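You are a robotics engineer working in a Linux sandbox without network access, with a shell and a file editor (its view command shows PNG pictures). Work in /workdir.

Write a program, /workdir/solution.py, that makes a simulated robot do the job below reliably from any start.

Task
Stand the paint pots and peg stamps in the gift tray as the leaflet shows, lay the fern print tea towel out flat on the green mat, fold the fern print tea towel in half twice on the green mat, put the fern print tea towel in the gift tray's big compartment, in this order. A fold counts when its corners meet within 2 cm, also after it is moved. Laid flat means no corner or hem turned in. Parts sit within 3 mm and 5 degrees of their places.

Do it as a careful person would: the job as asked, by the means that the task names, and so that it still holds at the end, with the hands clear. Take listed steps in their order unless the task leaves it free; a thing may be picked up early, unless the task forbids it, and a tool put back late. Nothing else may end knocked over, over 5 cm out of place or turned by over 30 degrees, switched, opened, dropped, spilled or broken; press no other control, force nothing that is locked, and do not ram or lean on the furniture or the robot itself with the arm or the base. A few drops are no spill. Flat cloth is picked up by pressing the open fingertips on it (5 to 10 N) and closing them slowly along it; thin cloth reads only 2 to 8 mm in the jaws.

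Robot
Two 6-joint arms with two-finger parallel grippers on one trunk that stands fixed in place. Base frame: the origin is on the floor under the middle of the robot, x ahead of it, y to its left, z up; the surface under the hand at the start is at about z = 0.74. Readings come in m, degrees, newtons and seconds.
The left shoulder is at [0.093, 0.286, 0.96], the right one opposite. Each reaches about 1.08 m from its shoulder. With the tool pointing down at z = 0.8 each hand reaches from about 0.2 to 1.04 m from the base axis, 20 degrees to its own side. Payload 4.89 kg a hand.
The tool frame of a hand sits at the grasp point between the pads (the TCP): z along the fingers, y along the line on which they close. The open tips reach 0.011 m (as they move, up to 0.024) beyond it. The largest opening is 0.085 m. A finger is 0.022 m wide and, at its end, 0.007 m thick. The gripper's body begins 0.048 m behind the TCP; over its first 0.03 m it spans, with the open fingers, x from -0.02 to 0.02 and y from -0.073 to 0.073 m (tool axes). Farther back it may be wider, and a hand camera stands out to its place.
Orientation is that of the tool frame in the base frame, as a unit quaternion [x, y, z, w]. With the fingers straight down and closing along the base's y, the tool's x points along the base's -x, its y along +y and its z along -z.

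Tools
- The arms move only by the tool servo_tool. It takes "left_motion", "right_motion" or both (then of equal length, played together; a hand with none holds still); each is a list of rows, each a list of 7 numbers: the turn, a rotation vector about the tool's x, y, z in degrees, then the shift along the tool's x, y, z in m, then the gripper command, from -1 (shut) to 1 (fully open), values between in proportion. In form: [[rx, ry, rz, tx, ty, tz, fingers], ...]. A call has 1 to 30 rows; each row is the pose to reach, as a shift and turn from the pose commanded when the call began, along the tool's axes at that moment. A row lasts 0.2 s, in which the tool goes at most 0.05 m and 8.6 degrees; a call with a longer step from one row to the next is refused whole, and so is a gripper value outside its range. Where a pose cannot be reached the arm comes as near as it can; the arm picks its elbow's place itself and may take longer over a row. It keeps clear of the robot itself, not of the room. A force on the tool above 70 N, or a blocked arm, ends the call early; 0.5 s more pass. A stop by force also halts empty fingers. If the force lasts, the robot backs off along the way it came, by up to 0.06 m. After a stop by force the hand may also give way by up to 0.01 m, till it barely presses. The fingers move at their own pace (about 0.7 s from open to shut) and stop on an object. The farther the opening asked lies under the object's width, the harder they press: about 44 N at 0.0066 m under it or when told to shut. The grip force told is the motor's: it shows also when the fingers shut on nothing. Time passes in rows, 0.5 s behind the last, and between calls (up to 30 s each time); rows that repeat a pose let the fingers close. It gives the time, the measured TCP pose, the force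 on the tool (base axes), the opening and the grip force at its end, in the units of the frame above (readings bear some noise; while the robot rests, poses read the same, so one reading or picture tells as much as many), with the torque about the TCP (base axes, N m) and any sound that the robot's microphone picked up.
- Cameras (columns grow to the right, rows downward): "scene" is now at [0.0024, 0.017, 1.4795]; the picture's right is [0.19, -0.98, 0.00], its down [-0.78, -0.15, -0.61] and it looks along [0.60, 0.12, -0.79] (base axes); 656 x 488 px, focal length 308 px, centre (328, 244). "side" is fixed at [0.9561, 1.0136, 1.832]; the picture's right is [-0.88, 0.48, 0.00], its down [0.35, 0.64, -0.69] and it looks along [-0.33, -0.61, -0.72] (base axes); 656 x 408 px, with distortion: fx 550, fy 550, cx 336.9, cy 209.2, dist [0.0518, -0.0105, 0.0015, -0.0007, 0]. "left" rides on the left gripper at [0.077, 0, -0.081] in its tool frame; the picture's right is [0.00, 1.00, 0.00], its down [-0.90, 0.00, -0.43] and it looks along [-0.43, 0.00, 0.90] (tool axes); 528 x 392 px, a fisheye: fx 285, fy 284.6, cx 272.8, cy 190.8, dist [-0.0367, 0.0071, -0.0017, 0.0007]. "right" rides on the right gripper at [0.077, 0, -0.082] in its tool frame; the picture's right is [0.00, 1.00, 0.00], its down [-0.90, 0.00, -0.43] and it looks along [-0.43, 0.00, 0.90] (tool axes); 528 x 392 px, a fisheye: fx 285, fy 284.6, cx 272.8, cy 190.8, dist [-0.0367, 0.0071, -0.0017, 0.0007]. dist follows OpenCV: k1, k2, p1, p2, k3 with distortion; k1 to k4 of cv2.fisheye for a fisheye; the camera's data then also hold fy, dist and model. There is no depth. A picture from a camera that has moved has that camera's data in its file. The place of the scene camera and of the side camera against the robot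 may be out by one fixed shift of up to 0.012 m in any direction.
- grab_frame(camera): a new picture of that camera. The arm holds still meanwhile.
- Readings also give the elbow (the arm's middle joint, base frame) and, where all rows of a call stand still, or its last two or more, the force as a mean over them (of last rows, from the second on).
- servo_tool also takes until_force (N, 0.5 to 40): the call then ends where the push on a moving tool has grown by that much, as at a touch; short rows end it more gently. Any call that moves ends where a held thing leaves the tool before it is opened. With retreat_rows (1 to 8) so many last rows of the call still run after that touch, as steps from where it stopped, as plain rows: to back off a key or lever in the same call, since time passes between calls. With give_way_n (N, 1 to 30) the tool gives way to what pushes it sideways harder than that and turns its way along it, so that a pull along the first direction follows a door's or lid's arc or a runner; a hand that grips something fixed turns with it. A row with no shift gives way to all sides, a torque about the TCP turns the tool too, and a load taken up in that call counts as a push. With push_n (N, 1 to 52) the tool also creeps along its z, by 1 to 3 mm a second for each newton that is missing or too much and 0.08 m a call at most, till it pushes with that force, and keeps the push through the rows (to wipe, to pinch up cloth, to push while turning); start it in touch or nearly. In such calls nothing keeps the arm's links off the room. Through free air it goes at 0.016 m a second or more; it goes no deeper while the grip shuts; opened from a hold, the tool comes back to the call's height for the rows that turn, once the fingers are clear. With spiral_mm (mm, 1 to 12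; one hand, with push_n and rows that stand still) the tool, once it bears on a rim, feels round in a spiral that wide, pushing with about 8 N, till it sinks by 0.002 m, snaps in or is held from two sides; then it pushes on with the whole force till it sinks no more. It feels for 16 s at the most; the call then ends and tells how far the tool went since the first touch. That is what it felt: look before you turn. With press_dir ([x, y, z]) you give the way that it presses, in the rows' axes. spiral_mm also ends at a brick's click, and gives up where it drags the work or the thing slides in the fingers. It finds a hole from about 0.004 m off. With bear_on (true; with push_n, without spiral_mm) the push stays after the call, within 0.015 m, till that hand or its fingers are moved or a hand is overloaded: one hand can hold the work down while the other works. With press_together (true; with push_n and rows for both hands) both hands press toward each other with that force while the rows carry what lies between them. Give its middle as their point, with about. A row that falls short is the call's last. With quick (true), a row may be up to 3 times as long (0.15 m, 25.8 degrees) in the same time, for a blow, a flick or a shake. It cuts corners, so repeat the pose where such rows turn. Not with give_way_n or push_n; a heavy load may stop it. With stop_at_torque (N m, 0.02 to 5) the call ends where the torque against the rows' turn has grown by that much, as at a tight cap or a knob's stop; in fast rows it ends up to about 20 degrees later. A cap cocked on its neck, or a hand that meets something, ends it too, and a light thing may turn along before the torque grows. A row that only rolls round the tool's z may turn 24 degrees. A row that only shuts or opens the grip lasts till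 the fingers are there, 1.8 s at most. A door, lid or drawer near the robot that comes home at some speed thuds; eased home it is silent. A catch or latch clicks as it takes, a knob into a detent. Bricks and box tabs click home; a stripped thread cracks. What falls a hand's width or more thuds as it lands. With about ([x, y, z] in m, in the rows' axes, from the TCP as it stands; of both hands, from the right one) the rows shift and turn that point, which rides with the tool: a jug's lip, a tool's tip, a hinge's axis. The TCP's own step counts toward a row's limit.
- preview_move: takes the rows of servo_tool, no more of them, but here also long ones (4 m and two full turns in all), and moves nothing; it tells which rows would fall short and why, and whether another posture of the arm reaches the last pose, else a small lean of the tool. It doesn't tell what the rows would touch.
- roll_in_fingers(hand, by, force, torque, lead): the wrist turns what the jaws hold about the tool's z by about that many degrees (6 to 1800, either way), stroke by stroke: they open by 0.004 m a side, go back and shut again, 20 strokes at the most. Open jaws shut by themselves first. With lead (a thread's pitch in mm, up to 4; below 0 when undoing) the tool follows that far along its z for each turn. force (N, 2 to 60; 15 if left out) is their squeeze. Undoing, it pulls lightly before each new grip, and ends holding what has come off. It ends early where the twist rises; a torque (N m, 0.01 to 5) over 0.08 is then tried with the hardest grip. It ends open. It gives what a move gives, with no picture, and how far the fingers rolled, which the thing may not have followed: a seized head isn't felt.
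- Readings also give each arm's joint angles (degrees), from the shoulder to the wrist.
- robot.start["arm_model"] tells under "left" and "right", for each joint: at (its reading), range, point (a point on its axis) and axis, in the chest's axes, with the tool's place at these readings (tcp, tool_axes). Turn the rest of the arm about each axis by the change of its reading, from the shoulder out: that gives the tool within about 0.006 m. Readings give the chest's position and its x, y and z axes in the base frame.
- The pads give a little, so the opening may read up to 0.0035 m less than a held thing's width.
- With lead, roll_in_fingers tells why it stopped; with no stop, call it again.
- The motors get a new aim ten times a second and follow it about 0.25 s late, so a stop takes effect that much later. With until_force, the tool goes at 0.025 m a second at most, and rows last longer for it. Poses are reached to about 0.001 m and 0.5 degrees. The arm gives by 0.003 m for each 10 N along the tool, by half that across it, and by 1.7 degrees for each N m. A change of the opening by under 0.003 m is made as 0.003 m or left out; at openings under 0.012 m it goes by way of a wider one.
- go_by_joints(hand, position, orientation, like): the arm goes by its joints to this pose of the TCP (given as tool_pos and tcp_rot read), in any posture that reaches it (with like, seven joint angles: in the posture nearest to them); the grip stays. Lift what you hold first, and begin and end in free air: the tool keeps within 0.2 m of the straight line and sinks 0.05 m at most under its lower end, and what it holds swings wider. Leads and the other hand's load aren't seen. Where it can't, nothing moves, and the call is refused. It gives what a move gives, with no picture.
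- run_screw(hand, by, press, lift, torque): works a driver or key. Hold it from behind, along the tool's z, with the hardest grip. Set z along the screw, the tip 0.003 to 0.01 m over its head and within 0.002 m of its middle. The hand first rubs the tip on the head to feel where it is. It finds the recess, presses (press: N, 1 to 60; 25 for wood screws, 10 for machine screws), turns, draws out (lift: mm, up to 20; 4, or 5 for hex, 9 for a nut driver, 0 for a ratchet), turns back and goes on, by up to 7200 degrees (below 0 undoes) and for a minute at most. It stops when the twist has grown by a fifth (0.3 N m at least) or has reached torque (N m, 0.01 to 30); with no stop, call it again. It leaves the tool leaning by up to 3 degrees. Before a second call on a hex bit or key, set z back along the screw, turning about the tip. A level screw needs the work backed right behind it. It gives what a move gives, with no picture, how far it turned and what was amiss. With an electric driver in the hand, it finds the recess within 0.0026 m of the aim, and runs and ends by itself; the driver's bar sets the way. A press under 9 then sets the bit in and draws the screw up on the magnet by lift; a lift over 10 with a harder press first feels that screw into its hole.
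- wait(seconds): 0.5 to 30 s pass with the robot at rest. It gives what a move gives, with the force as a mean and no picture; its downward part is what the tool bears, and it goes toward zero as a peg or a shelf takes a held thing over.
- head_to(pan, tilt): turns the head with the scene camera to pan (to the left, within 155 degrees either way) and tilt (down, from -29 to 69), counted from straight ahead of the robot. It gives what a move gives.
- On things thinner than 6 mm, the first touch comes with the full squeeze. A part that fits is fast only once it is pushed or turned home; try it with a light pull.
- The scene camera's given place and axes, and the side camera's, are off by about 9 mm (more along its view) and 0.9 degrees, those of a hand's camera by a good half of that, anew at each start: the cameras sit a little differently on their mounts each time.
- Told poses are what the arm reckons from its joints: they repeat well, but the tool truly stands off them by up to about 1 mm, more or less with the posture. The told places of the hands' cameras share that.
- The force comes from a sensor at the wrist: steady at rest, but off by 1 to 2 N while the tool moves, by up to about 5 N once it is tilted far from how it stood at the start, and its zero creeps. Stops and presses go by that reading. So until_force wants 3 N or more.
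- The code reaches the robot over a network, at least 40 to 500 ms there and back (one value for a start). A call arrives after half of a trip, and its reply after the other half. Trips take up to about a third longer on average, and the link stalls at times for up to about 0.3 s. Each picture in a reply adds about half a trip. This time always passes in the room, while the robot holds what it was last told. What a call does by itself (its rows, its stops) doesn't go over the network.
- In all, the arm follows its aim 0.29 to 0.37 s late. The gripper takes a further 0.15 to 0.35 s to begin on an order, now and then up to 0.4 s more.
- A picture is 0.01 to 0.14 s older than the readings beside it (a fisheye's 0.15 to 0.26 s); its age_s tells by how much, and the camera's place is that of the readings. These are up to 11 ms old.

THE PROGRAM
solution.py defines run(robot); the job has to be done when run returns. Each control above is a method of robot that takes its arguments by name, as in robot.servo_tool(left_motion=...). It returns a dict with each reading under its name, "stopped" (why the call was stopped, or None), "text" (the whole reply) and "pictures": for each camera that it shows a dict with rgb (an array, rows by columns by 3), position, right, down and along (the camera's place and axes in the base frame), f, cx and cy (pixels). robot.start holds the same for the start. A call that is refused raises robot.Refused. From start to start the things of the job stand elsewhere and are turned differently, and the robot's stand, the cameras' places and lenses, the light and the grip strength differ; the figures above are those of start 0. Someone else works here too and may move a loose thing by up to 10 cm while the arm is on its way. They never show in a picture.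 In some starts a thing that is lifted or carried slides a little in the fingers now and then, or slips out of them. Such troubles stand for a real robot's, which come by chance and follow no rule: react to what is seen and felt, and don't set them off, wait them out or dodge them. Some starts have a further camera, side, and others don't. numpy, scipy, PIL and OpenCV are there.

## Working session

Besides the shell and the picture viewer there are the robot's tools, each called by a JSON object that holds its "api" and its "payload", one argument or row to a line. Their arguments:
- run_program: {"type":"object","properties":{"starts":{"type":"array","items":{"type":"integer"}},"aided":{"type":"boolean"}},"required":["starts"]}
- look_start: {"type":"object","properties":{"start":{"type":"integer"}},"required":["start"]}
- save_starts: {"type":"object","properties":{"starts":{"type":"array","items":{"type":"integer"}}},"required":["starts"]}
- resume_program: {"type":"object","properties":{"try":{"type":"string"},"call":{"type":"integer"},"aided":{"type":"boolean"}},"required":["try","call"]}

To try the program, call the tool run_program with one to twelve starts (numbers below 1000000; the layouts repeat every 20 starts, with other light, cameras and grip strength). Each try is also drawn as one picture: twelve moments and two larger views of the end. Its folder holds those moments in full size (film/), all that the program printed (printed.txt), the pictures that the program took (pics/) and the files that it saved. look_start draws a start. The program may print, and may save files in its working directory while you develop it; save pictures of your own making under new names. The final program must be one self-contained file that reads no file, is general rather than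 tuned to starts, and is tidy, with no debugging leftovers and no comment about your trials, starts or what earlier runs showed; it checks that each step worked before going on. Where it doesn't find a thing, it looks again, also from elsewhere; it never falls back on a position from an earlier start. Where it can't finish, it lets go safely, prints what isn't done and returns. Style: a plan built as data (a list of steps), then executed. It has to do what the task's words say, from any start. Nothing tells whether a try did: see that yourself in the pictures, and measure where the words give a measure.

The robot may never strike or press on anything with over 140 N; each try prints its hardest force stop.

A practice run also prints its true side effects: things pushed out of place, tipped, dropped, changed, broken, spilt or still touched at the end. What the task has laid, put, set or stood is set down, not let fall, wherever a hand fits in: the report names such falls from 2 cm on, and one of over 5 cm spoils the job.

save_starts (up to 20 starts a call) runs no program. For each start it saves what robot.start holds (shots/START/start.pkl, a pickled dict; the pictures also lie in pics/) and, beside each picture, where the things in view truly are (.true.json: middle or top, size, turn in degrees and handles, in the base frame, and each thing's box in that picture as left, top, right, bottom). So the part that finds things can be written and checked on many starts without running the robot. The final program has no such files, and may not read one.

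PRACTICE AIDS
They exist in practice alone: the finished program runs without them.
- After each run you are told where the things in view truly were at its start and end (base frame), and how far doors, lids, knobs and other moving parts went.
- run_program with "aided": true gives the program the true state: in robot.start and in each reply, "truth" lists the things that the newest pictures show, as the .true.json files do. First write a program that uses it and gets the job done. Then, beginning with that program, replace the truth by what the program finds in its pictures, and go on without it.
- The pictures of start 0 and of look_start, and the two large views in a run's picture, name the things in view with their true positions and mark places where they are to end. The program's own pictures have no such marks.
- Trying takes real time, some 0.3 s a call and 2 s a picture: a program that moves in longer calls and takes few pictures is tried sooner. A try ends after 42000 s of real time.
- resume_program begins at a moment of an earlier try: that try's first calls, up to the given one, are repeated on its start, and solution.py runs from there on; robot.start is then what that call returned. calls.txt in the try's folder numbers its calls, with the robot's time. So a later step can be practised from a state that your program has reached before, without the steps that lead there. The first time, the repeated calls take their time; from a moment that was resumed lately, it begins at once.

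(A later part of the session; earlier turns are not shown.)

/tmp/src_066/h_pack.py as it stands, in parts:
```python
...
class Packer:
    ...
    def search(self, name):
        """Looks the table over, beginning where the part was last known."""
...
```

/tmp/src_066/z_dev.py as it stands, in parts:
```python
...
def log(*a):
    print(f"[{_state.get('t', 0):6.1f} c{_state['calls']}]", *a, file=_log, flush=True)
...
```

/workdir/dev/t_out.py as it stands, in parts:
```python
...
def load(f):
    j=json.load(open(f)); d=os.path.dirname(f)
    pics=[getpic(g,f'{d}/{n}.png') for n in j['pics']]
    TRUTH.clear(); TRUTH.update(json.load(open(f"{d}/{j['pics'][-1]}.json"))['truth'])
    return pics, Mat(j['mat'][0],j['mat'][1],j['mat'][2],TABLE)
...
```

{"api": "run_program", "payload": {
  "starts": [61,62,63,64,66,67,69,70,75,76],
  "aided": true
}}

```text
start 61: the program ran to its end; ended at 712 s after 415 calls; force stops 0; side effects: none; picture: runs/068_start61/film.png
truly, at the start (base frame, m): gift tray middle [0.741, 0.354, 0.754], turned -82.0 degrees; teal fabric paint pot middle [0.872, -0.479, 0.771], turned -79.0 degrees; yellow fabric paint pot middle [0.606, -0.507, 0.758], turned 84.0 degrees; pink fabric paint pot middle [0.614, -0.401, 0.758], turned -90.0 degrees; blue fabric paint pot middle [0.802, -0.499, 0.771], turned 179.0 degrees; green peg stamp middle [0.753, -0.48, 0.771], turned 90.0 degrees; red peg stamp middle [0.877, -0.412, 0.771], turned -120.0 degrees; black peg stamp middle [0.776, -0.392, 0.771], turned -137.0 degrees; fern print tea towel middle [0.816, -0.126, 0.76], its own corners [[0.923, -0.08, 0.748], [0.858, -0.169, 0.741], [0.746, -0.212, 0.741], [0.753, 0.009, 0.741]], 24% lying open; green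 mat top [0.775, -0.08, 0.74], turned -90.0 degrees; gift tray's big compartment top [0.682, 0.346, 0.745], turned -82.0 degrees; small parts board middle [0.785, -0.44, 0.744], turned -90.0 degrees
truly, at the end (base frame, m): gift tray middle [0.741, 0.354, 0.754], turned -82.0 degrees; teal fabric paint pot middle [0.872, -0.479, 0.771], turned -79.0 degrees; yellow fabric paint pot middle [0.606, -0.507, 0.758], turned 84.0 degrees; pink fabric paint pot middle [0.614, -0.401, 0.758], turned -90.0 degrees; blue fabric paint pot middle [0.802, -0.499, 0.771], turned 179.0 degrees; green peg stamp middle [0.753, -0.48, 0.771], turned 90.0 degrees; red peg stamp middle [0.877, -0.412, 0.771], turned -120.0 degrees; black peg stamp middle [0.776, -0.392, 0.771], turned -137.0 degrees; fern print tea towel middle [0.683, 0.347, 0.749], its own corners [[0.622, 0.225, 0.746], [0.631, 0.246, 0.748], [0.627, 0.251, 0.746], [0.625, 0.225, 0.75]], 25% lying open; green mat top [0.775, -0.08, 0.74], turned -90.0 degrees; gift tray's big compartment top [0.682, 0.346, 0.745], turned -82.0 degrees; small parts board middle [0.785, -0.44, 0.744], turned -90.0 degrees
the fingers didn't get hold of the towel; looking again
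flat 529.4 2
ab 431 cd 433 bc 19 da 8 ac 434 bd 430
ab 2 cd 7 bc 8 da 5 ac 9 bd 6
ab 23 cd 26 bc 7 da 5 ac 26 bd 22
t 712.2 real 4119

start 62: the program ran to its end; ended at 550 s after 274 calls; force stops 0; side effects: none; picture: runs/068_start62/film.png
truly, at the start (base frame, m): gift tray middle [0.713, 0.503, 0.754], turned 99.0 degrees; teal fabric paint pot middle [0.766, -0.251, 0.771], turned -86.0 degrees; yellow fabric paint pot middle [0.865, -0.352, 0.771], turned -64.0 degrees; pink fabric paint pot middle [0.57, -0.189, 0.758], turned -134.0 degrees; blue fabric paint pot middle [0.799, -0.337, 0.771], turned -36.0 degrees; green peg stamp middle [0.711, -0.335, 0.771], turned 94.0 degrees; red peg stamp middle [0.831, -0.246, 0.771], turned 134.0 degrees; black peg stamp middle [0.716, -0.273, 0.771], turned 118.0 degrees; fern print tea towel middle [0.766, 0.024, 0.76], its own corners [[0.873, 0.07, 0.748], [0.808, -0.019, 0.741], [0.696, -0.062, 0.741], [0.703, 0.159, 0.741]], 24% lying open; green mat top [0.725, 0.07, 0.74], turned -90.0 degrees; gift tray's big compartment top [0.772, 0.512, 0.745], turned 99.0 degrees; small parts board middle [0.739, -0.293, 0.744], turned -86.0 degrees
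truly, at the end (base frame, m): gift tray middle [0.713, 0.503, 0.754], turned 99.0 degrees; teal fabric paint pot middle [0.766, -0.251, 0.771], turned -86.0 degrees; yellow fabric paint pot middle [0.865, -0.352, 0.771], turned -64.0 degrees; pink fabric paint pot middle [0.554, -0.213, 0.758], turned 57.0 degrees; blue fabric paint pot middle [0.799, -0.337, 0.771], turned -36.0 degrees; green peg stamp middle [0.711, -0.335, 0.771], turned 94.0 degrees; red peg stamp middle [0.831, -0.246, 0.771], turned 134.0 degrees; black peg stamp middle [0.716, -0.273, 0.771], turned 118.0 degrees; fern print tea towel middle [0.688, 0.029, 0.743], its own corners [[0.905, 0.097, 0.75], [0.472, 0.098, 0.742], [0.474, 0.093, 0.732], [0.905, 0.094, 0.742]], 47% lying open; green mat top [0.725, 0.07, 0.74], turned -90.0 degrees; gift tray's big compartment top [0.772, 0.512, 0.745], turned 99.0 degrees; small parts board middle [0.739, -0.293, 0.744], turned -86.0 degrees
flat 454.3 1
the corners of the fold don't meet
ab 433 cd 431 bc 11 da 9 ac 431 bd 433
the towel isn't where it was
ab 433 cd 431 bc 11 da 9 ac 431 bd 433
the towel isn't where it was
ab 433 cd 431 bc 11 da 9 ac 431 bd 433
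t 549.2 real 2889

start 63: the program ran to its end; ended at 551 s after 314 calls; force stops 0; side effects: none; picture: runs/068_start63/film.png
truly, at the start (base frame, m): gift tray middle [0.825, 0.397, 0.754], turned 77.0 degrees; teal fabric paint pot middle [0.816, -0.38, 0.771], turned 148.0 degrees; yellow fabric paint pot middle [0.669, -0.448, 0.771], turned -160.0 degrees; pink fabric paint pot middle [0.606, -0.352, 0.758], turned -85.0 degrees; blue fabric paint pot middle [0.883, -0.424, 0.771], turned -89.0 degrees; green peg stamp middle [0.818, -0.462, 0.771], turned -152.0 degrees; red peg stamp middle [0.882, -0.344, 0.771], turned 131.0 degrees; black peg stamp middle [0.748, -0.385, 0.771], turned -92.0 degrees; fern print tea towel middle [0.816, -0.076, 0.76], its own corners [[0.923, -0.03, 0.748], [0.858, -0.119, 0.741], [0.746, -0.162, 0.741], [0.753, 0.059, 0.741]], 24% lying open; green mat top [0.775, -0.03, 0.74], turned -90.0 degrees; gift tray's big compartment top [0.884, 0.384, 0.745], turned 77.0 degrees; small parts board middle [0.787, -0.385, 0.744], turned -89.0 degrees
truly, at the end (base frame, m): gift tray middle [0.825, 0.397, 0.754], turned 77.0 degrees; teal fabric paint pot middle [0.816, -0.38, 0.771], turned 148.0 degrees; yellow fabric paint pot middle [0.669, -0.448, 0.771], turned -160.0 degrees; pink fabric paint pot middle [0.606, -0.352, 0.758], turned -85.0 degrees; blue fabric paint pot middle [0.883, -0.424, 0.771], turned -89.0 degrees; green peg stamp middle [0.818, -0.462, 0.771], turned -152.0 degrees; red peg stamp middle [0.882, -0.344, 0.771], turned 131.0 degrees; black peg stamp middle [0.748, -0.385, 0.771], turned -92.0 degrees; fern print tea towel middle [0.883, 0.382, 0.749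], its own corners [[0.789, 0.297, 0.751], [0.791, 0.297, 0.749], [0.789, 0.305, 0.746], [0.793, 0.296, 0.752]], 24% lying open; green mat top [0.775, -0.03, 0.74], turned -90.0 degrees; gift tray's big compartment top [0.884, 0.384, 0.745], turned 77.0 degrees; small parts board middle [0.787, -0.385, 0.744], turned -89.0 degrees
the towel isn't in the fingers; looking again
flat 363.6 1
ab 433 cd 432 bc 18 da 5 ac 436 bd 429
ab 6 cd 8 bc 10 da 3 ac 6 bd 4
ab 3 cd 12 bc 9 da 4 ac 9 bd 4
t 551.1 real 3331

start 64: the program ran to its end; ended at 493 s after 297 calls; force stops 0; side effects: none; picture: runs/068_start64/film.png
truly, at the start (base frame, m): gift tray middle [0.587, 0.496, 0.754], turned -75.0 degrees; teal fabric paint pot middle [0.572, -0.236, 0.771], turned -7.0 degrees; yellow fabric paint pot middle [0.462, -0.217, 0.771], turned -4.0 degrees; pink fabric paint pot middle [0.615, -0.414, 0.758], turned -3.0 degrees; blue fabric paint pot middle [0.68, -0.33, 0.771], turned -90.0 degrees; green peg stamp middle [0.564, -0.349, 0.771], turned -86.0 degrees; red peg stamp middle [0.68, -0.25, 0.771], turned 130.0 degrees; black peg stamp middle [0.611, -0.308, 0.771], turned -166.0 degrees; fern print tea towel middle [0.616, 0.024, 0.76], its own corners [[0.723, 0.07, 0.748], [0.658, -0.019, 0.741], [0.546, -0.062, 0.741], [0.553, 0.159, 0.741]], 24% lying open; green mat top [0.575, 0.07, 0.74], turned -90.0 degrees; gift tray's big compartment top [0.529, 0.48, 0.745], turned -75.0 degrees; small parts board middle [0.585, -0.29, 0.744], turned -90.0 degrees
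truly, at the end (base frame, m): gift tray middle [0.587, 0.496, 0.754], turned -75.0 degrees; teal fabric paint pot middle [0.572, -0.236, 0.771], turned -7.0 degrees; yellow fabric paint pot middle [0.462, -0.217, 0.771], turned -4.0 degrees; pink fabric paint pot middle [0.615, -0.414, 0.758], turned -3.0 degrees; blue fabric paint pot middle [0.68, -0.33, 0.771], turned -90.0 degrees; green peg stamp middle [0.564, -0.349, 0.771], turned -86.0 degrees; red peg stamp middle [0.68, -0.25, 0.771], turned 130.0 degrees; black peg stamp middle [0.611, -0.308, 0.771], turned -166.0 degrees; fern print tea towel middle [0.545, 0.434, 0.759], its own corners [[0.492, 0.275, 0.741], [0.635, 0.317, 0.741], [0.493, 0.374, 0.746], [0.479, 0.361, 0.746]], 32% lying open; green mat top [0.575, 0.07, 0.74], turned -90.0 degrees; gift tray's big compartment top [0.529, 0.48, 0.745], turned -75.0 degrees; small parts board middle [0.585, -0.29, 0.744], turned -90.0 degrees
flat 319.0 2
ab 433 cd 435 bc 20 da 8 ac 435 bd 433
ab 6 cd 11 bc 14 da 8 ac 14 bd 12
the towel doesn't lie neatly in the big compartment
ab 149 cd 19 bc 153 da 87 ac 99 bd 162
t 492.8 real 2594

start 66: the program ran to its end; ended at 523 s after 293 calls; force stops 0; side effects: none; picture: runs/068_start66/film.png
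truly, at the start (base frame, m): gift tray middle [0.829, 0.452, 0.754], turned -99.0 degrees; teal fabric paint pot middle [0.787, -0.298, 0.771], turned -89.0 degrees; yellow fabric paint pot middle [0.723, -0.286, 0.771], turned -81.0 degrees; pink fabric paint pot middle [0.607, -0.313, 0.758], turned 93.0 degrees; blue fabric paint pot middle [0.88, -0.38, 0.771], turned -90.0 degrees; green peg stamp middle [0.817, -0.364, 0.771], turned 75.0 degrees; red peg stamp middle [0.88, -0.3, 0.771], turned 130.0 degrees; black peg stamp middle [0.765, -0.36, 0.771], turned -113.0 degrees; fern print tea towel middle [0.816, -0.026, 0.76], its own corners [[0.923, 0.02, 0.748], [0.858, -0.069, 0.741], [0.746, -0.112, 0.741], [0.753, 0.109, 0.741]], 24% lying open; green mat top [0.775, 0.02, 0.74], turned -90.0 degrees; gift tray's big compartment top [0.77, 0.462, 0.745], turned -99.0 degrees
truly, at the end (base frame, m): gift tray middle [0.829, 0.452, 0.754], turned -99.0 degrees; teal fabric paint pot middle [0.787, -0.298, 0.771], turned -89.0 degrees; yellow fabric paint pot middle [0.723, -0.286, 0.771], turned -81.0 degrees; pink fabric paint pot middle [0.607, -0.313, 0.758], turned 93.0 degrees; blue fabric paint pot middle [0.88, -0.38, 0.771], turned -90.0 degrees; green peg stamp middle [0.817, -0.364, 0.771], turned 75.0 degrees; red peg stamp middle [0.88, -0.3, 0.771], turned 130.0 degrees; black peg stamp middle [0.765, -0.36, 0.771], turned -113.0 degrees; fern print tea towel middle [0.765, 0.461, 0.751], its own corners [[0.688, 0.359, 0.748], [0.67, 0.381, 0.752], [0.664, 0.395, 0.758], [0.692, 0.367, 0.751]], 26% lying open; green mat top [0.775, 0.02, 0.74], turned -90.0 degrees; gift tray's big compartment top [0.77, 0.462, 0.745], turned -99.0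 degrees; small parts board middle [0.785, -0.34, 0.744], turned -90.0 degrees
flat 332.2 1
ab 436 cd 434 bc 15 da 8 ac 439 bd 431
ab 2 cd 14 bc 7 da 6 ac 9 bd 8
ab 29 cd 40 bc 16 da 9 ac 44 bd 26
t 522.5 real 2993

start 67: the program ran to its end; ended at 782 s after 424 calls; force stops 0; side effects: none; picture: runs/068_start67/film.png
truly, at the start (base frame, m): gift tray middle [0.734, 0.566, 0.754], turned 127.0 degrees; teal fabric paint pot middle [0.715, -0.302, 0.771], turned -99.0 degrees; yellow fabric paint pot middle [0.58, -0.334, 0.771], turned -135.0 degrees; pink fabric paint pot middle [0.577, -0.232, 0.771], turned -84.0 degrees; blue fabric paint pot middle [0.761, -0.367, 0.771], turned 17.0 degrees; green peg stamp middle [0.657, -0.354, 0.771], turned -16.0 degrees; red peg stamp middle [0.761, -0.235, 0.771], turned -138.0 degrees; black peg stamp middle [0.656, -0.263, 0.771], turned 1.0 degrees; fern print tea towel middle [0.668, 0.006, 0.758], its own corners [[0.771, 0.07, 0.753], [0.707, -0.028, 0.741], [0.635, -0.099, 0.741], [0.66, 0.118, 0.765]], 26% lying open; green mat top [0.675, 0.07, 0.74], turned -90.0 degrees; gift tray's big compartment top [0.782, 0.601, 0.745], turned 127.0 degrees; small parts board middle [0.685, -0.29, 0.744], turned -90.0 degrees
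truly, at the end (base frame, m): gift tray middle [0.734, 0.566, 0.754], turned 127.0 degrees; teal fabric paint pot middle [0.715, -0.302, 0.771], turned -99.0 degrees; yellow fabric paint pot middle [0.58, -0.334, 0.771], turned -135.0 degrees; pink fabric paint pot middle [0.577, -0.232, 0.771], turned -84.0 degrees; blue fabric paint pot middle [0.761, -0.367, 0.771], turned 17.0 degrees; green peg stamp middle [0.657, -0.354, 0.771], turned -16.0 degrees; red peg stamp middle [0.761, -0.235, 0.771], turned -138.0 degrees; black peg stamp middle [0.656, -0.263, 0.771], turned 1.0 degrees; fern print tea towel middle [0.772, 0.612, 0.75], its own corners [[0.771, 0.485, 0.752], [0.789, 0.493, 0.753], [0.766, 0.488, 0.746], [0.791, 0.488, 0.762]], 26% lying open; green mat top [0.675, 0.07, 0.74], turned -90.0 degrees; gift tray's big compartment top [0.782, 0.601, 0.745], turned 127.0 degrees; small parts board middle [0.685, -0.29, 0.744], turned -90.0 degrees
flat 595.4 1
ab 432 cd 430 bc 27 da 10 ac 427 bd 435
ab 13 cd 15 bc 16 da 10 ac 7 bd 3
ab 20 cd 30 bc 25 da 23 ac 8 bd 10
t 781.5 real 4815

start 69: the program ran to its end; ended at 904 s after 437 calls; force stops 0; side effects: gift towel is still touched; picture: runs/068_start69/film.png
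truly, at the start (base frame, m): gift tray middle [0.792, 0.438, 0.754], turned -167.0 degrees; teal fabric paint pot middle [0.762, -0.37, 0.771], turned -98.0 degrees; yellow fabric paint pot middle [0.628, -0.432, 0.771], turned -98.0 degrees; pink fabric paint pot middle [0.652, -0.273, 0.758], turned 174.0 degrees; blue fabric paint pot middle [0.816, -0.458, 0.771], turned -98.0 degrees; green peg stamp middle [0.742, -0.459, 0.771], turned 49.0 degrees; red peg stamp middle [0.827, -0.378, 0.771], turned 122.0 degrees; black peg stamp middle [0.701, -0.361, 0.771], turned 162.0 degrees; fern print tea towel middle [0.766, -0.076, 0.76], its own corners [[0.873, -0.03, 0.748], [0.808, -0.119, 0.741], [0.696, -0.162, 0.741], [0.703, 0.059, 0.741]], 24% lying open; green mat top [0.725, -0.03, 0.74], turned -90.0 degrees; gift tray's big compartment top [0.779, 0.497, 0.745], turned -167.0 degrees; small parts board middle [0.727, -0.405, 0.744], turned -98.0 degrees
truly, at the end (base frame, m): gift tray middle [0.792, 0.438, 0.754], turned -167.0 degrees; teal fabric paint pot middle [0.762, -0.37, 0.771], turned -98.0 degrees; yellow fabric paint pot middle [0.628, -0.432, 0.771], turned -98.0 degrees; pink fabric paint pot middle [0.656, -0.276, 0.758], turned 172.0 degrees; blue fabric paint pot middle [0.816, -0.458, 0.771], turned -98.0 degrees; green peg stamp middle [0.742, -0.459, 0.771], turned 49.0 degrees; red peg stamp middle [0.827, -0.378, 0.771], turned 122.0 degrees; black peg stamp middle [0.701, -0.361, 0.771], turned 162.0 degrees; fern print tea towel middle [0.651, -0.034, 0.744], its own corners [[0.782, -0.218, 0.74], [0.757, 0.151, 0.758], [0.557, 0.183, 0.748], [0.591, -0.243, 0.75]], 74% lying open; green mat top [0.725, -0.03, 0.74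], turned -90.0 degrees; gift tray's big compartment top [0.779, 0.497, 0.745], turned -167.0 degrees; small parts board middle [0.727, -0.405, 0.744], turned -98.0 degrees; gift set leaflet middle [1.039, -0.097, 0.873], turned -90.0 degrees
CRASH RuntimeError: CAPPED
t 903.9 real 5141

start 70: the program ran to its end; ended at 885 s after 452 calls; force stops 0; side effects: none; picture: runs/068_start70/film.png
truly, at the start (base frame, m): gift tray middle [0.739, 0.5, 0.754], turned 75.0 degrees; teal fabric paint pot middle [0.663, -0.291, 0.771], turned -103.0 degrees; yellow fabric paint pot middle [0.514, -0.197, 0.758], turned -167.0 degrees; pink fabric paint pot middle [0.456, -0.307, 0.758], turned 104.0 degrees; blue fabric paint pot middle [0.722, -0.367, 0.771], turned -60.0 degrees; green peg stamp middle [0.61, -0.352, 0.771], turned 98.0 degrees; red peg stamp middle [0.729, -0.295, 0.771], turned -90.0 degrees; black peg stamp middle [0.6, -0.272, 0.771], turned 178.0 degrees; fern print tea towel middle [0.666, 0.024, 0.76], its own corners [[0.773, 0.07, 0.748], [0.708, -0.019, 0.741], [0.596, -0.062, 0.741], [0.603, 0.159, 0.741]], 24% lying open; green mat top [0.625, 0.07, 0.74], turned -90.0 degrees; gift tray's big compartment top [0.797, 0.485, 0.745], turned 75.0 degrees; small parts board middle [0.637, -0.308, 0.744], turned -82.0 degrees
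truly, at the end (base frame, m): gift tray middle [0.739, 0.5, 0.754], turned 75.0 degrees; teal fabric paint pot middle [0.663, -0.291, 0.771], turned -103.0 degrees; yellow fabric paint pot middle [0.514, -0.197, 0.758], turned -167.0 degrees; pink fabric paint pot middle [0.456, -0.307, 0.758], turned 104.0 degrees; blue fabric paint pot middle [0.722, -0.367, 0.771], turned -60.0 degrees; green peg stamp middle [0.61, -0.352, 0.771], turned 98.0 degrees; red peg stamp middle [0.729, -0.295, 0.771], turned -90.0 degrees; black peg stamp middle [0.6, -0.272, 0.771], turned 178.0 degrees; fern print tea towel middle [0.798, 0.485, 0.749], its own corners [[0.703, 0.406, 0.746], [0.707, 0.401, 0.762], [0.703, 0.405, 0.763], [0.71, 0.397, 0.752]], 26% lying open; green mat top [0.625, 0.07, 0.74], turned -90.0 degrees; gift tray's big compartment top [0.797, 0.485, 0.745], turned 75.0 degrees; small parts board middle [0.637, -0.308, 0.744], turned -82.0 degrees
the towel isn't in the fingers; looking again
the towel isn't in the fingers; looking again
flat 682.2 1
ab 431 cd 430 bc 8 da 14 ac 429 bd 432
ab 15 cd 13 bc 7 da 10 ac 19 bd 9
ab 17 cd 15 bc 6 da 13 ac 17 bd 11
t 884.7 real 5712

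start 75: the program ran to its end; ended at 903 s after 403 calls; force stops 0; side effects: gift towel is still touched; picture: runs/068_start75/film.png
truly, at the start (base frame, m): gift tray middle [0.541, 0.496, 0.754], turned -178.0 degrees; teal fabric paint pot middle [0.617, -0.233, 0.771], turned -92.0 degrees; yellow fabric paint pot middle [0.475, -0.291, 0.771], turned 63.0 degrees; pink fabric paint pot middle [0.475, -0.391, 0.758], turned -179.0 degrees; blue fabric paint pot middle [0.651, -0.35, 0.771], turned 94.0 degrees; green peg stamp middle [0.555, -0.329, 0.771], turned 77.0 degrees; red peg stamp middle [0.682, -0.234, 0.771], turned 128.0 degrees; black peg stamp middle [0.558, -0.245, 0.771], turned 150.0 degrees; fern print tea towel middle [0.616, 0.024, 0.76], its own corners [[0.723, 0.07, 0.748], [0.658, -0.019, 0.741], [0.546, -0.062, 0.741], [0.553, 0.159, 0.741]], 24% lying open; green mat top [0.575, 0.07, 0.74], turned -90.0 degrees; gift tray's big compartment top [0.539, 0.556, 0.745], turned -178.0 degrees; small parts board middle [0.586, -0.272, 0.744], turned -92.0 degrees
truly, at the end (base frame, m): gift tray middle [0.541, 0.496, 0.754], turned -178.0 degrees; teal fabric paint pot middle [0.617, -0.233, 0.771], turned -92.0 degrees; yellow fabric paint pot middle [0.475, -0.291, 0.771], turned 63.0 degrees; pink fabric paint pot middle [0.475, -0.391, 0.758], turned -179.0 degrees; blue fabric paint pot middle [0.651, -0.35, 0.771], turned 94.0 degrees; green peg stamp middle [0.555, -0.329, 0.771], turned 77.0 degrees; red peg stamp middle [0.682, -0.234, 0.771], turned 128.0 degrees; black peg stamp middle [0.558, -0.245, 0.771], turned 150.0 degrees; fern print tea towel middle [0.394, 0.067, 0.843],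 its own corners [[0.462, 0.246, 0.934], [0.461, -0.105, 0.936], [0.333, -0.15, 0.723], [0.319, 0.277, 0.735]], 43% lying open; green mat top [0.575, 0.07, 0.74], turned -90.0 degrees; gift tray's big compartment top [0.539, 0.556, 0.745], turned -178.0 degrees; small parts board middle [0.586, -0.272, 0.744], turned -92.0 degrees
the towel isn't in the fingers; looking again
the towel isn't in the fingers; looking again
CRASH RuntimeError: CAPPED
t 902.5 real 5659

start 76: the program ran to its end; ended at 902 s after 438 calls; force stops 0; side effects: none; picture: runs/068_start76/film.png
truly, at the start (base frame, m): gift tray middle [0.744, 0.445, 0.754], turned 140.0 degrees; teal fabric paint pot middle [0.715, -0.35, 0.771], turned -90.0 degrees; yellow fabric paint pot middle [0.624, -0.426, 0.771], turned -98.0 degrees; pink fabric paint pot middle [0.509, -0.315, 0.758], turned 94.0 degrees; blue fabric paint pot middle [0.753, -0.445, 0.771], turned -170.0 degrees; green peg stamp middle [0.693, -0.436, 0.771], turned 154.0 degrees; red peg stamp middle [0.78, -0.35, 0.771], turned 130.0 degrees; black peg stamp middle [0.654, -0.334, 0.771], turned 167.0 degrees; fern print tea towel middle [0.716, -0.076, 0.76], its own corners [[0.823, -0.03, 0.748], [0.758, -0.119, 0.741], [0.646, -0.162, 0.741], [0.653, 0.059, 0.741]], 24% lying open; green mat top [0.675, -0.03, 0.74], turned -90.0 degrees; gift tray's big compartment top [0.783, 0.491, 0.745], turned 140.0 degrees; small parts board middle [0.685, -0.39, 0.744], turned -90.0 degrees
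truly, at the end (base frame, m): gift tray middle [0.744, 0.445, 0.754], turned 140.0 degrees; teal fabric paint pot middle [0.715, -0.35, 0.771], turned -90.0 degrees; yellow fabric paint pot middle [0.624, -0.426, 0.771], turned -98.0 degrees; pink fabric paint pot middle [0.509, -0.315, 0.758], turned 94.0 degrees; blue fabric paint pot middle [0.753, -0.445, 0.771], turned -169.0 degrees; green peg stamp middle [0.693, -0.436, 0.771], turned 154.0 degrees; red peg stamp middle [0.78, -0.35, 0.771], turned 130.0 degrees; black peg stamp middle [0.654, -0.334, 0.771], turned 167.0 degrees; fern print tea towel middle [0.64, -0.041, 0.744], its own corners [[0.775, -0.258, 0.741], [0.765, 0.166, 0.756], [0.488, 0.162, 0.753], [0.516, -0.176, 0.741]], 88% lying open; green mat top [0.675, -0.03, 0.74], turned -90.0 degrees; gift tray's big compartment top [0.783, 0.491, 0.745], turned 140.0 degrees; small parts board middle [0.685, -0.39, 0.744], turned -90.0 degrees
the towel isn't in the fingers; looking again
the towel isn't in the fingers; looking again
the towel isn't to be seen; looking again
the towel isn't to be seen; looking again
CRASH RuntimeError: CAPPED
t 902.2 real 6529
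```

```bash
cd /workdir; for s in 61 62 63 64 66 67 69 70 75 76; do python dev/fs.py runs/068_start$s | sed 's/clasp\[[^]]*\]\[[^]]*\][^|]*//g; s/F\[[^]]*\]REJ//g; s/|c[0-9]* o/|/g' | cut -c1-1100 | head -3; done
```

```text
068_start61: |01 .24 L4d hang |02 .37 R2b diag s437> |03 .57 L3a hem  s367< |04 .59 L2d hang |05 .39 R40b |06 .38 R2b diag s482> |07 .55 L3a hem  s348< |08 .91 (357 279 436 294) R2c L2d LAY s362> |09 .96 (430 289 433 274) |10 .94 (430 290 430 267) |11 .98 (426 293 427 290) R2c L2d LAY s346> |12 .98 (430 288 436 288) |13 1.00 (427 293 435 298) |14 1.00 (430 292 429 295) |15 1.00 (430 292 429 295) L4a R3b s409 |16 .46  |17 .24  
068_start62: |01 .24 L4d hang |02 .28 R2b diag s386> |03 .59 L3a hem  s390< |04 .67 L2d hang |05 .41 R2b diag s460> |06 .54 L2a hem  s319< |07 .96 (411 285 434 289) R2c L2d LAY s361> |08 1.00 (432 285 433 290) |09 1.01 (431 289 432 297) |10 1.01 (434 294 429 297) |11 1.01 (434 294 429 297) L4d R3b s410 |12 .48! corners of fold don  !shift! towel isn't where it wa  !shift! towel isn't where it wa 
068_start63: |01 .24 L6d hang |02 .32 R9b diag !slip hang |03 .32 R3b diag s371> |04 .73 L3a hem  s465> |05 .41 R3c hem  s379< |06 .98 (421 288 427 292) R2c L3d LAY s346> |07 1.00 (433 292 431 293) |08 1.01 (434 294 429 295) |09 1.02 (433 296 427 297) |10 1.01 (433 296 427 297) L4d R4b s409 |11 .46  |12 .23  
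068_start64: |01 .24 L4d hang |02 .29 R2b diag s439> |03 .59 L2a hem  s362< |04 .81 L2a R2b LAY s372< |05 .91 (414 235 433 294) R2c L2d LAY s347> |06 1.00 (430 291 433 291) |07 1.00 (430 291 429 295) |08 1.00 (431 290 429 295) |09 1.00 (431 290 429 295) L4d R4c s408 |10 .48  |11 .24  
068_start66: |01 .24 L10d hang |02 .34 R3b diag s372> |03 .66 L4a hem  s411> |04 .48 R3b hem  s369< |05 .98 (418 290 436 292) R2c L2d LAY s362> |06 .95 (432 285 429 281) |07 .99 (430 293 432 296) |08 1.01 (434 296 429 297) |09 1.00 (434 296 429 297) L4d R3b s409 |10 .47  |11 .24  
068_start67: |01 .26 L2d hang |02 .46 R3b diag s490> |03 .57 L3a hem  s381< |04 .48 L3a hang |05 .34 R2c diag s505> |06 .60 L2d hem  s378< |07 .43 L2d hang |08 .29 R3c diag s350> |09 .83 L2a hem  s476> |10 .49 R2b hem  s372< |11 .92 (406 268 431 273) R2c L3d LAY s346> |12 1.00 (426 280 430 290) |13 .99 (425 284 431 291) |14 1.01 (432 293 427 297) |15 1.01 (432 293 427 297) L4a R10b s408 |16 .50  |17 .26  
068_start69: |01 .24 L4d hang |02 .30 R4b diag s380> |03 .60 L2a hem  s391< |04 .71 R4b L3d LAY s403> |05 .71 L2a R2b LAY s310< |06 .92 (354 243 430 295) R3c L2d LAY s347< |07 .79 R3b L3a LAY s328> |08 .97 (390 257 429 294) |09 1.01 (414 261 432 296) |10 1.02 (414 269 437 297) |11 1.01 (411 267 434 299) L2d R3c LAY s347< |12 1.01 (413 265 434 294) |13 1.01 (413 267 434 296) |14 1.02 (410 269 433 298) |15 1.01 (412 265 433 297) R3c hang |16 .52 L3a diag s504> |17 .55 R2d hem  s224< |18 .78 L3c hem  s366< |19 .81 RuntimeError: CAPPED RuntimeError: CAPPED
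068_start70: |01 .24 L4d hang |02 .34 R2b diag s436> |03 .60 L3a hem  !empty hang |04 .33 R3c diag s504> |05 .46 L2d hem  s366< |06 .40 L2d hang |07 .23 R8c diag s374> |08 .37 L3b hem  s226< |09 .77 R3a hem  !empty hang |10 .33 L3c diag s470> |11 .47 R2d hem  s326< |12 .72 R2a L8b LAY s349> |13 .97 (429 266 426 287) |14 .99 (434 289 423 295) |15 1.01 (431 294 434 297) |16 1.01 (431 294 434 297) L8b R4d s409 |17 .49  |18 .26  
068_start75: |01 .24 L4d hang |02 .31 R2b diag s436> |03 .58 L2a hem  !empty hang |04 .42 R3c diag s462> |05 .55 L2d hem  !empty hang |06 .35 L5a diag s377> |07 .37 R2b hem  s394< |08 .64 L2d hang |09 .39 R7b diag s443> |10 .53 L2a hem  s324< |11 .77 L3a R4b LAY s298< |12 .84 R2c L3d LAY s325> |13 .95 (397 290 422 278) |14 .99 (409 293 434 290) |15 .99 (427 289 434 293) |16 .99 (427 288 434 294) R3c L2d LAY s346< |17 .84 R3b L3a LAY s347> RuntimeError: CAPPED
068_start76: |01 .24 L4d hang |02 .39 R2b diag s438> |03 .59 L3a hem  s363< |04 .60 L2d hang |05 .43 R2b diag s504> |06 .56 L3a hem  !empty hang |07 .33 R2c diag s467> |08 .48 L2b hem  !empty hang |09 .25 L5d diag s366> |10 .46 R2b hem  s274< hang |11 .37 L3d diag s443> |12 .50 R3a hem  s293< |13 .66 L5c hang |14 .33 R3a diag s448> |15 .51 L3b hem  s373< |16 .58 L2b hang |17 .55 R3d diag s474> |18 .53 L3c hem  s340< RuntimeError: CAPPED
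```

```bash
cd /workdir; cat > dev/stow.py <<'EOF'
import sys, re, json, glob, numpy as np
for run in sys.argv[1:]:
    L = open(f'runs/{run}/log.txt').read().split('\n')
    tr = None
    for f in sorted(glob.glob(f'runs/{run}/p*.json'))[::-1]:
        t = json.load(open(f))['truth']
        if 'gift tray' in t: tr = t['gift tray']; break
    yaw = np.radians(tr['yaw']); c = np.array(tr['centre'][:2]) + 0.06 * np.array([np.sin(yaw), -np.cos(yaw)])
    a = np.radians(90 + (tr['yaw'] - 90 + 90) % 180 - 90); way = np.array([np.cos(a), np.sin(a)]); left = np.array([-way[1], way[0]]); rim = (c - 0.13 * way) * 1000
    k = max(i for i, l in enumerate(L) if 'CLASP' in l); print('==', run, L[k][:60], L[k].split(']')[-1])
    for l in L[k + 1:]:
        m = re.search(r'(swing|release) tip \[([^]]*)\] \[([\d.]+)', l)
        if not m: continue
        tip = np.array(m.group(2).split(), float); C = np.array(re.findall(r'[abcd]\((-?\d+),(-?\d+),(-?\d+)\)', l), float)
        f = lambda p: '%4.0f %4.0f %3.0f' % ((p[:2] - rim) @ way, (p[:2] - rim) @ left, p[2])
        print(m.group(1)[:3], 'w' + m.group(3), 'tip', f(tip), '|', ' | '.join(n + f(p) for n, p in zip('abcd', C)))
EOF
python dev/stow.py 068_start61 068_start63 068_start64 068_start66 068_start67 068_start70
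```

```text
== 068_start61 [ 685.0 c394] CLASP [0.0035, 0.0297] ['c [70, 130, 104]', 'c  a(724,134,5) b(713,133,4) c(709,131,8) d(723,130,1)
swi w3.5 tip -137  150  89 | a -82    5   5 | b -81   16   4 | c -83   19   8 | d -86    6   1
swi w3.5 tip -147   76 255 | a -74   70  63 | b -79   72  81 | c -79   60  87 | d -79   83  63
swi w3.3 tip -150   -0 255 | a-154   72  63 | b-150   66  81 | c-141   62  84 | d-173   69  68
swi w3.3 tip -145   -0 185 | a-154   70   1 | b-147   66  11 | c-138   62  14 | d-183   66   1
swi w3.3 tip  -40   -0 145 | a-136   76   1 | b-111   67   5 | c -96   73   1 | d-139   72   4
swi w3.3 tip   40    0  75 | a-124   78   1 | b-100   69   4 | c -89   75   1 | d-127   73   6
swi w3.3 tip  150    0  50 | a -14   77  19 | b   6   68  30 | c   7   71  22 | d -17   73  27
swi w3.3 tip  204   -0  20 | a  19   76   6 | b  38   64   8 | c  44   67   6 | d  18   73  10
rel w24.4 tip  233   -0  83 | a  19   76   6 | b  38   64   8 | c  44   67   6 | d  18   73  10
== 068_start63 [ 523.1 c293] CLASP [0.0065, 0.0295] ['c [65, 140, 106]', 'c  a(722,143,2) b(720,148,2) c(719,142,7) d(719,144,1)
swi w4.5 tip -239  236  91 | a-145  125   2 | b-139  129   1 | c-146  128   7 | d-144  129   1
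swi w4.5 tip -223  165 253 | a-156  180  68 | b-156  168  70 | c-153  157  77 | d-159  183  70
swi w4.5 tip -150   -0 253 | a-157   64  70 | b-147   59  69 | c-135   50  73 | d-160   63  73
swi w4.5 tip -145   -0 183 | a-153   63   1 | b-144   59   2 | c-130   50   3 | d-157   62   3
swi w4.5 tip  -40    0 143 | a-120   76   3 | b-113   74   2 | c-100   78   1 | d-122   72   3
swi w4.5 tip   40    0  75 | a-114   74   5 | b-110   73   3 | c -97   77   1 | d-117   71   5
swi w4.5 tip  150   -0  50 | a   2   77  40 | b   2   75  37 | c   6   78  28 | d  -1   71  42
swi w4.5 tip  202    0  20 | a  25   72  11 | b  26   71   9 | c  32   74   6 | d  24   68  12
rel w24.5 tip  232    0  83 | a  24   73  11 | b  25   71   9 | c  32   74   6 | d  24   68  12
== 068_start64 [ 465.0 c276] CLASP [0.0132, 0.0295] ['d [45, 135, 108]', 'c  a(515,54,1) b(520,56,1) c(519,45,11) d(516,45,1)
swi w12.7 tip -293  278  92 | a-272  140   1 | b-270  134   1 | c-281  138  11 | d-280  141   1
swi w12.7 tip -312  207 253 | a-257  204  79 | b-261  190  75 | c-264  182  82 | d-253  206  70
swi w8.5 tip -150    0 253 | a-219   24   1 | b -83  -10   1 | c-162   26  76 | d-161   53  70
swi w8.5 tip -145   -0 184 | a-232   35  13 | b-101   -7   1 | c-127   13   7 | d-124   37   1
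swi w8.5 tip  -40    0 143 | a-229   32  13 | b-102   -8   1 | c-123   19   1 | d-126   42   1
swi w8.5 tip   40   -0  75 | a-223   40   1 | b -96   -5   1 | c-114   23   1 | d-124   44   1
swi w8.5 tip  150   -0  50 | a-106   91   1 | b -61   -6   1 | c -12   54  23 | d -16   76  18
swi w8.5 tip  203    0  20 | a -59   89   1 | b -55  -60   1 | c  36   62   6 | d  28   79   6
rel w24.5 tip  232    0  83 | a -59   89   1 | b -55  -60   1 | c  36   62   6 | d  28   79   6
== 068_start66 [ 491.6 c272] CLASP [0.0131, 0.0304] ['d [67, 132, 107]', 'c  a(719,144,4) b(720,141,5) c(721,138,8) d(713,143,1)
swi w12.0 tip -281  137  92 | a-192   16   3 | b-195   14   4 | c-197   12   7 | d-194   21   1
swi w12.0 tip -270   64 254 | a-197   68  68 | b-189   53  87 | c-191   44  87 | d-202   80  69
swi w8.4 tip -150    0 254 | a-150   61  66 | b-120   66  79 | c-105   60  85 | d-165   61  74
swi w8.4 tip -145    0 184 | a-150   65   1 | b-117   66   8 | c-100   55  14 | d-168   62   5
swi w8.4 tip  -40    0 144 | a-133   71   1 | b-103   91   3 | c -41   65   1 | d-133   63   3
swi w8.4 tip   40    0  75 | a-124   69   1 | b -97   90   3 | c -35   70   1 | d-122   62   3
swi w8.4 tip  150   -0  50 | a  -7   71  42 | b  10   90  32 | c  11   94  21 | d   1   68  40
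swi w8.4 tip  203   -0  20 | a  16   65   8 | b  35   86  12 | c  48   94  18 | d  26   61  12
rel w24.3 tip  233   -0  83 | a  16   65   8 | b  35   86  12 | c  48   94  18 | d  25   62  11
== 068_start67 [ 750.8 c403] CLASP [0.0077, 0.0304] ['a [73, 129, 105]', 'b  a(609,72,3) b(616,61,2) c(611,75,8) d(614,63,1)
swi w6.8 tip -163  612  93 | a-173  476   3 | b-186  476   1 | c-173  472   9 | d-184  478   1
swi w6.8 tip -208  552 257 | a-149  503  91 | b-164  511  84 | c-166  482  91 | d-149  528  83
swi w6.5 tip -149   -0 255 | a-157   72  88 | b-155   53  81 | c-124   56  81 | d-180   62  84
swi w6.5 tip -145   -0 187 | a-152   71  21 | b-152   53  14 | c-120   56  14 | d-177   62  16
swi w6.5 tip  -40   -0 147 | a-112   76   5 | b-115   58   4 | c -69   53   1 | d-125   62   4
swi w6.5 tip   40    0  75 | a -95   78  15 | b -98   59   9 | c -68   55   1 | d-107   65  15
swi w6.5 tip  150    0  50 | a   5   80  24 | b   5   62  29 | c   6   83   7 | d   3   64  39
swi w6.5 tip  205    0  20 | a  43   79  12 | b  39   59  13 | c  48   81   6 | d  33   61  22
rel w24.5 tip  234    1  84 | a  43   79  12 | b  39   60  13 | c  48   81   6 | d  33   61  22
== 068_start70 [ 853.7 c431] CLASP [0.0068, 0.0303] ['b [70, 137, 111]', 'a  a(575,62,12) b(570,70,1) c(570,77,2) d(576,66,3)
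swi w4.8 tip -435  237  93 | a-340  128  11 | b-335  135   1 | c-328  137   2 | d-336  128   3
swi w4.8 tip -416  166 256 | a-344  153  78 | b-357  190  73 | c-353  183  76 | d-352  162  69
swi w4.4 tip -150   -0 256 | a-135   41  70 | b-173   58  75 | c-163   58  77 | d-150   46  65
swi w4.4 tip -145    0 186 | a-124   35   1 | b-161   56   4 | c-149   55   6 | d-140   46   1
swi w4.4 tip  -40   -0 146 | a-100   73   1 | b-131   70   8 | c-124   75   9 | d-117   66   1
swi w4.4 tip   40   -0  75 | a -99   76   1 | b-120   67  17 | c-114   72  17 | d-115   66   3
swi w4.4 tip  150   -0  50 | a   5   78  30 | b   7   72  49 | c  12   79  42 | d   3   70  40
swi w4.4 tip  204   -0  20 | a  30   70   6 | b  27   66  22 | c  29   70  23 | d  23   61  12
rel w24.5 tip  233   -0  84 | a  30   70   6 | b  26   65  22 | c  29   70  23 | d  23   61  12
```

```bash
cd /workdir; cat > dev/hemshots.py <<'EOF'
import sys, re, cv2, numpy as np
tiles = []
for run in sys.argv[1:]:
    s = 0; mode = None; pend = None
    for l in open(f'runs/{run}/log.txt'):
        if '] lay_by_hem' in l and 'TROUBLE' not in l: mode = 'hem'
        elif re.search(r'\] (lay_by_diagonal|lay_flat|hang) ', l): mode = None
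        m = re.search(r'stretch [\d.]+ -> ([\d.]+)', l)
        if m:
            s += 1
            if mode == 'hem' and 0.29 < float(m.group(1)) < 0.41: pend = (s, m.group(1), l.split('] [')[-1][:40])
        m = re.search(r'\] (o\d+) area ([\d.]+)', l)
        if m and pend:
            im = cv2.imread(f'runs/{run}/s{pend[0]:02d}.png'); o = cv2.imread(f'runs/{run}/{m.group(1)}.png')
            a = cv2.resize(im[40:340, 170:530], (300, 250)); b = cv2.resize(o, (300, 200))
            t = np.vstack([a, b]); cv2.putText(t, f'{run[-2:]} {pend[1]} {m.group(2)}', (3, 16), 0, 0.55, (0, 0, 255), 2); tiles.append(t); pend = None
tiles = tiles[:12]
while len(tiles) % 6: tiles.append(np.zeros_like(tiles[0]))
cv2.imwrite('dev/m.png', np.vstack([np.hstack(tiles[i:i + 6]) for i in range(0, len(tiles), 6)]))
EOF
python dev/hemshots.py 068_start61 068_start62 068_start64 068_start66 068_start67 068_start69 068_start76; grep -h -B3 "CHECK" runs/068_start7[056]/log.txt runs/068_start63/log.txt | cut -c1-210 | grep -v pic
```

```text
[ 128.3 c66] pinch left [519.5 149.7] yaw -7 tilt 0 w 0.0027 took 16 a [31, -9, -8]
[ 128.3 c66] lay_by_hem (left)
[ 136.8 c69]    stop: stopped in row 9 (right hand): touch  ([0.6248, 0.2599, 1.2071], [0.0, 0.2, -0.3], 0.0027) ([0.6261, -0.1186, 1.2069], [0.0, 0.0, 0.9], 0.0)
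[ 138.0 c70]    CHECK the towel isn't in the fingers {'right': (0.0, [626.0, -117.0, 1208.0]), 'left': (0.0027, [625.0, 258.0, 1207.0])} None
--
[ 420.7 c203] pinch right [731.2 100.3] yaw 13 tilt 0 w 0.0027 took 15 a [-30, 3, -18]
[ 420.7 c203] lay_by_hem (right)
[ 430.5 c206]    stop: stopped in row 14 (right hand): touch  ([0.625, 0.2628, 1.2069], [0.3, 0.5, -0.4], 0.0014) ([0.6264, -0.122, 1.2072], [-0.5, -0.6, 0.5], 0.0027)
[ 431.6 c207]    CHECK the towel isn't in the fingers {'left': (0.0, [626.0, 261.0, 1208.0]), 'right': (0.0027, [626.0, -120.0, 1207.0])} None
--
[ 139.8 c66] pinch left [473.3 164.2] yaw -9 tilt 0 w 0.0024 took 13 a [29, -14, -5]
[ 139.8 c66] lay_by_hem (left)
[ 149.9 c69]    stop: stopped in row 14 (right hand): the held thing left the tool  ([0.5764, 0.2796, 1.2074], [0.5, 0.0, -0.4], 0.0024) ([0.5754, -0.1407, 1.208], [0.3, -0.1, -0.2], 0.0)
[ 151.2 c70]    CHECK the towel isn't in the fingers {'right': (0.0, [575.0, -139.0, 1208.0]), 'left': (0.0024, [576.0, 278.0, 1207.0])} None
--
[ 253.0 c113] pinch left [504.  152.3] yaw -17 tilt 0 w 0.0016 took 17 d [28, 0, -14]
[ 253.0 c113] lay_by_hem (left)
[ 261.7 c116]    stop: stopped in row 7 (left hand): the held thing left the tool  ([0.5763, 0.2575, 1.2065], [0.6, -0.3, 0.0], 0.0) ([0.5761, -0.1173, 1.2076], [0.1, 0.2, -0.3], 0.0032)
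[ 263.0 c117]    CHECK the towel isn't in the fingers {'right': (0.0032, [576.0, -115.0, 1208.0]), 'left': (0.0, [577.0, 255.0, 1206.0])} None
--
[ 266.4 c131] pinch left [600.4  54.2] yaw -18 tilt 0 w 0.0032 took 15 a [34, 3, 0]
[ 266.4 c131] lay_by_hem (left)
[ 274.9 c134]    stop: stopped in row 10 (right hand): touch  ([0.6741, 0.1707, 1.2072], [0.9, -0.4, -0.1], 0.0032) ([0.6743, -0.2327, 1.2076], [-0.6, -0.3, -0.5], 0.0003)
[ 276.0 c135]    CHECK the towel isn't in the fingers {'right': (0.0003, [675.0, -230.0, 1208.0]), 'left': (0.0032, [674.0, 169.0, 1207.0])} None
--
[ 370.3 c178] pinch left [ 595.4 -122.9] yaw -0 tilt 0 w 0.0024 took 15 b [25, 1, -16]
[ 370.3 c178] lay_by_hem (left)
[ 379.1 c181]    stop: stopped in row 9 (left hand): the held thing left the tool  ([0.6739, 0.1006, 1.2079], [1.0, -0.3, -1.2], 0.0003) ([0.6752, -0.1608, 1.2074], [-0.5, -0.3, -0.5], 0.0024)
[ 380.1 c182]    CHECK the towel isn't in the fingers {'right': (0.0024, [675.0, -159.0, 1207.0]), 'left': (0.0, [674.0, 99.0, 1208.0])} None
--
[  74.9 c41] pinch right [819.8 -39.2] yaw 121 tilt 0 w 0.0088 took 17 b [4, 36, -6]
[  74.9 c41] lay_by_diagonal (right)
[  76.7 c42]    stop: stopped in row 5 (right hand): the held thing left the tool  ([0.7054, 0.2217, 0.9026], [0.0, 0.6, -0.3], 0.0047) ([0.803, -0.0802, 0.8648], [0.2, 0.0, -0.8], 0.0)
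[  76.7 c42]    CHECK the towel isn't in the fingers {'left': (0.0047, [705.0, 222.0, 903.0]), 'right': (0.0, [803.0, -80.0, 865.0])} stopped in row 5 (right hand): the held thing left the tool; the commanded p
```

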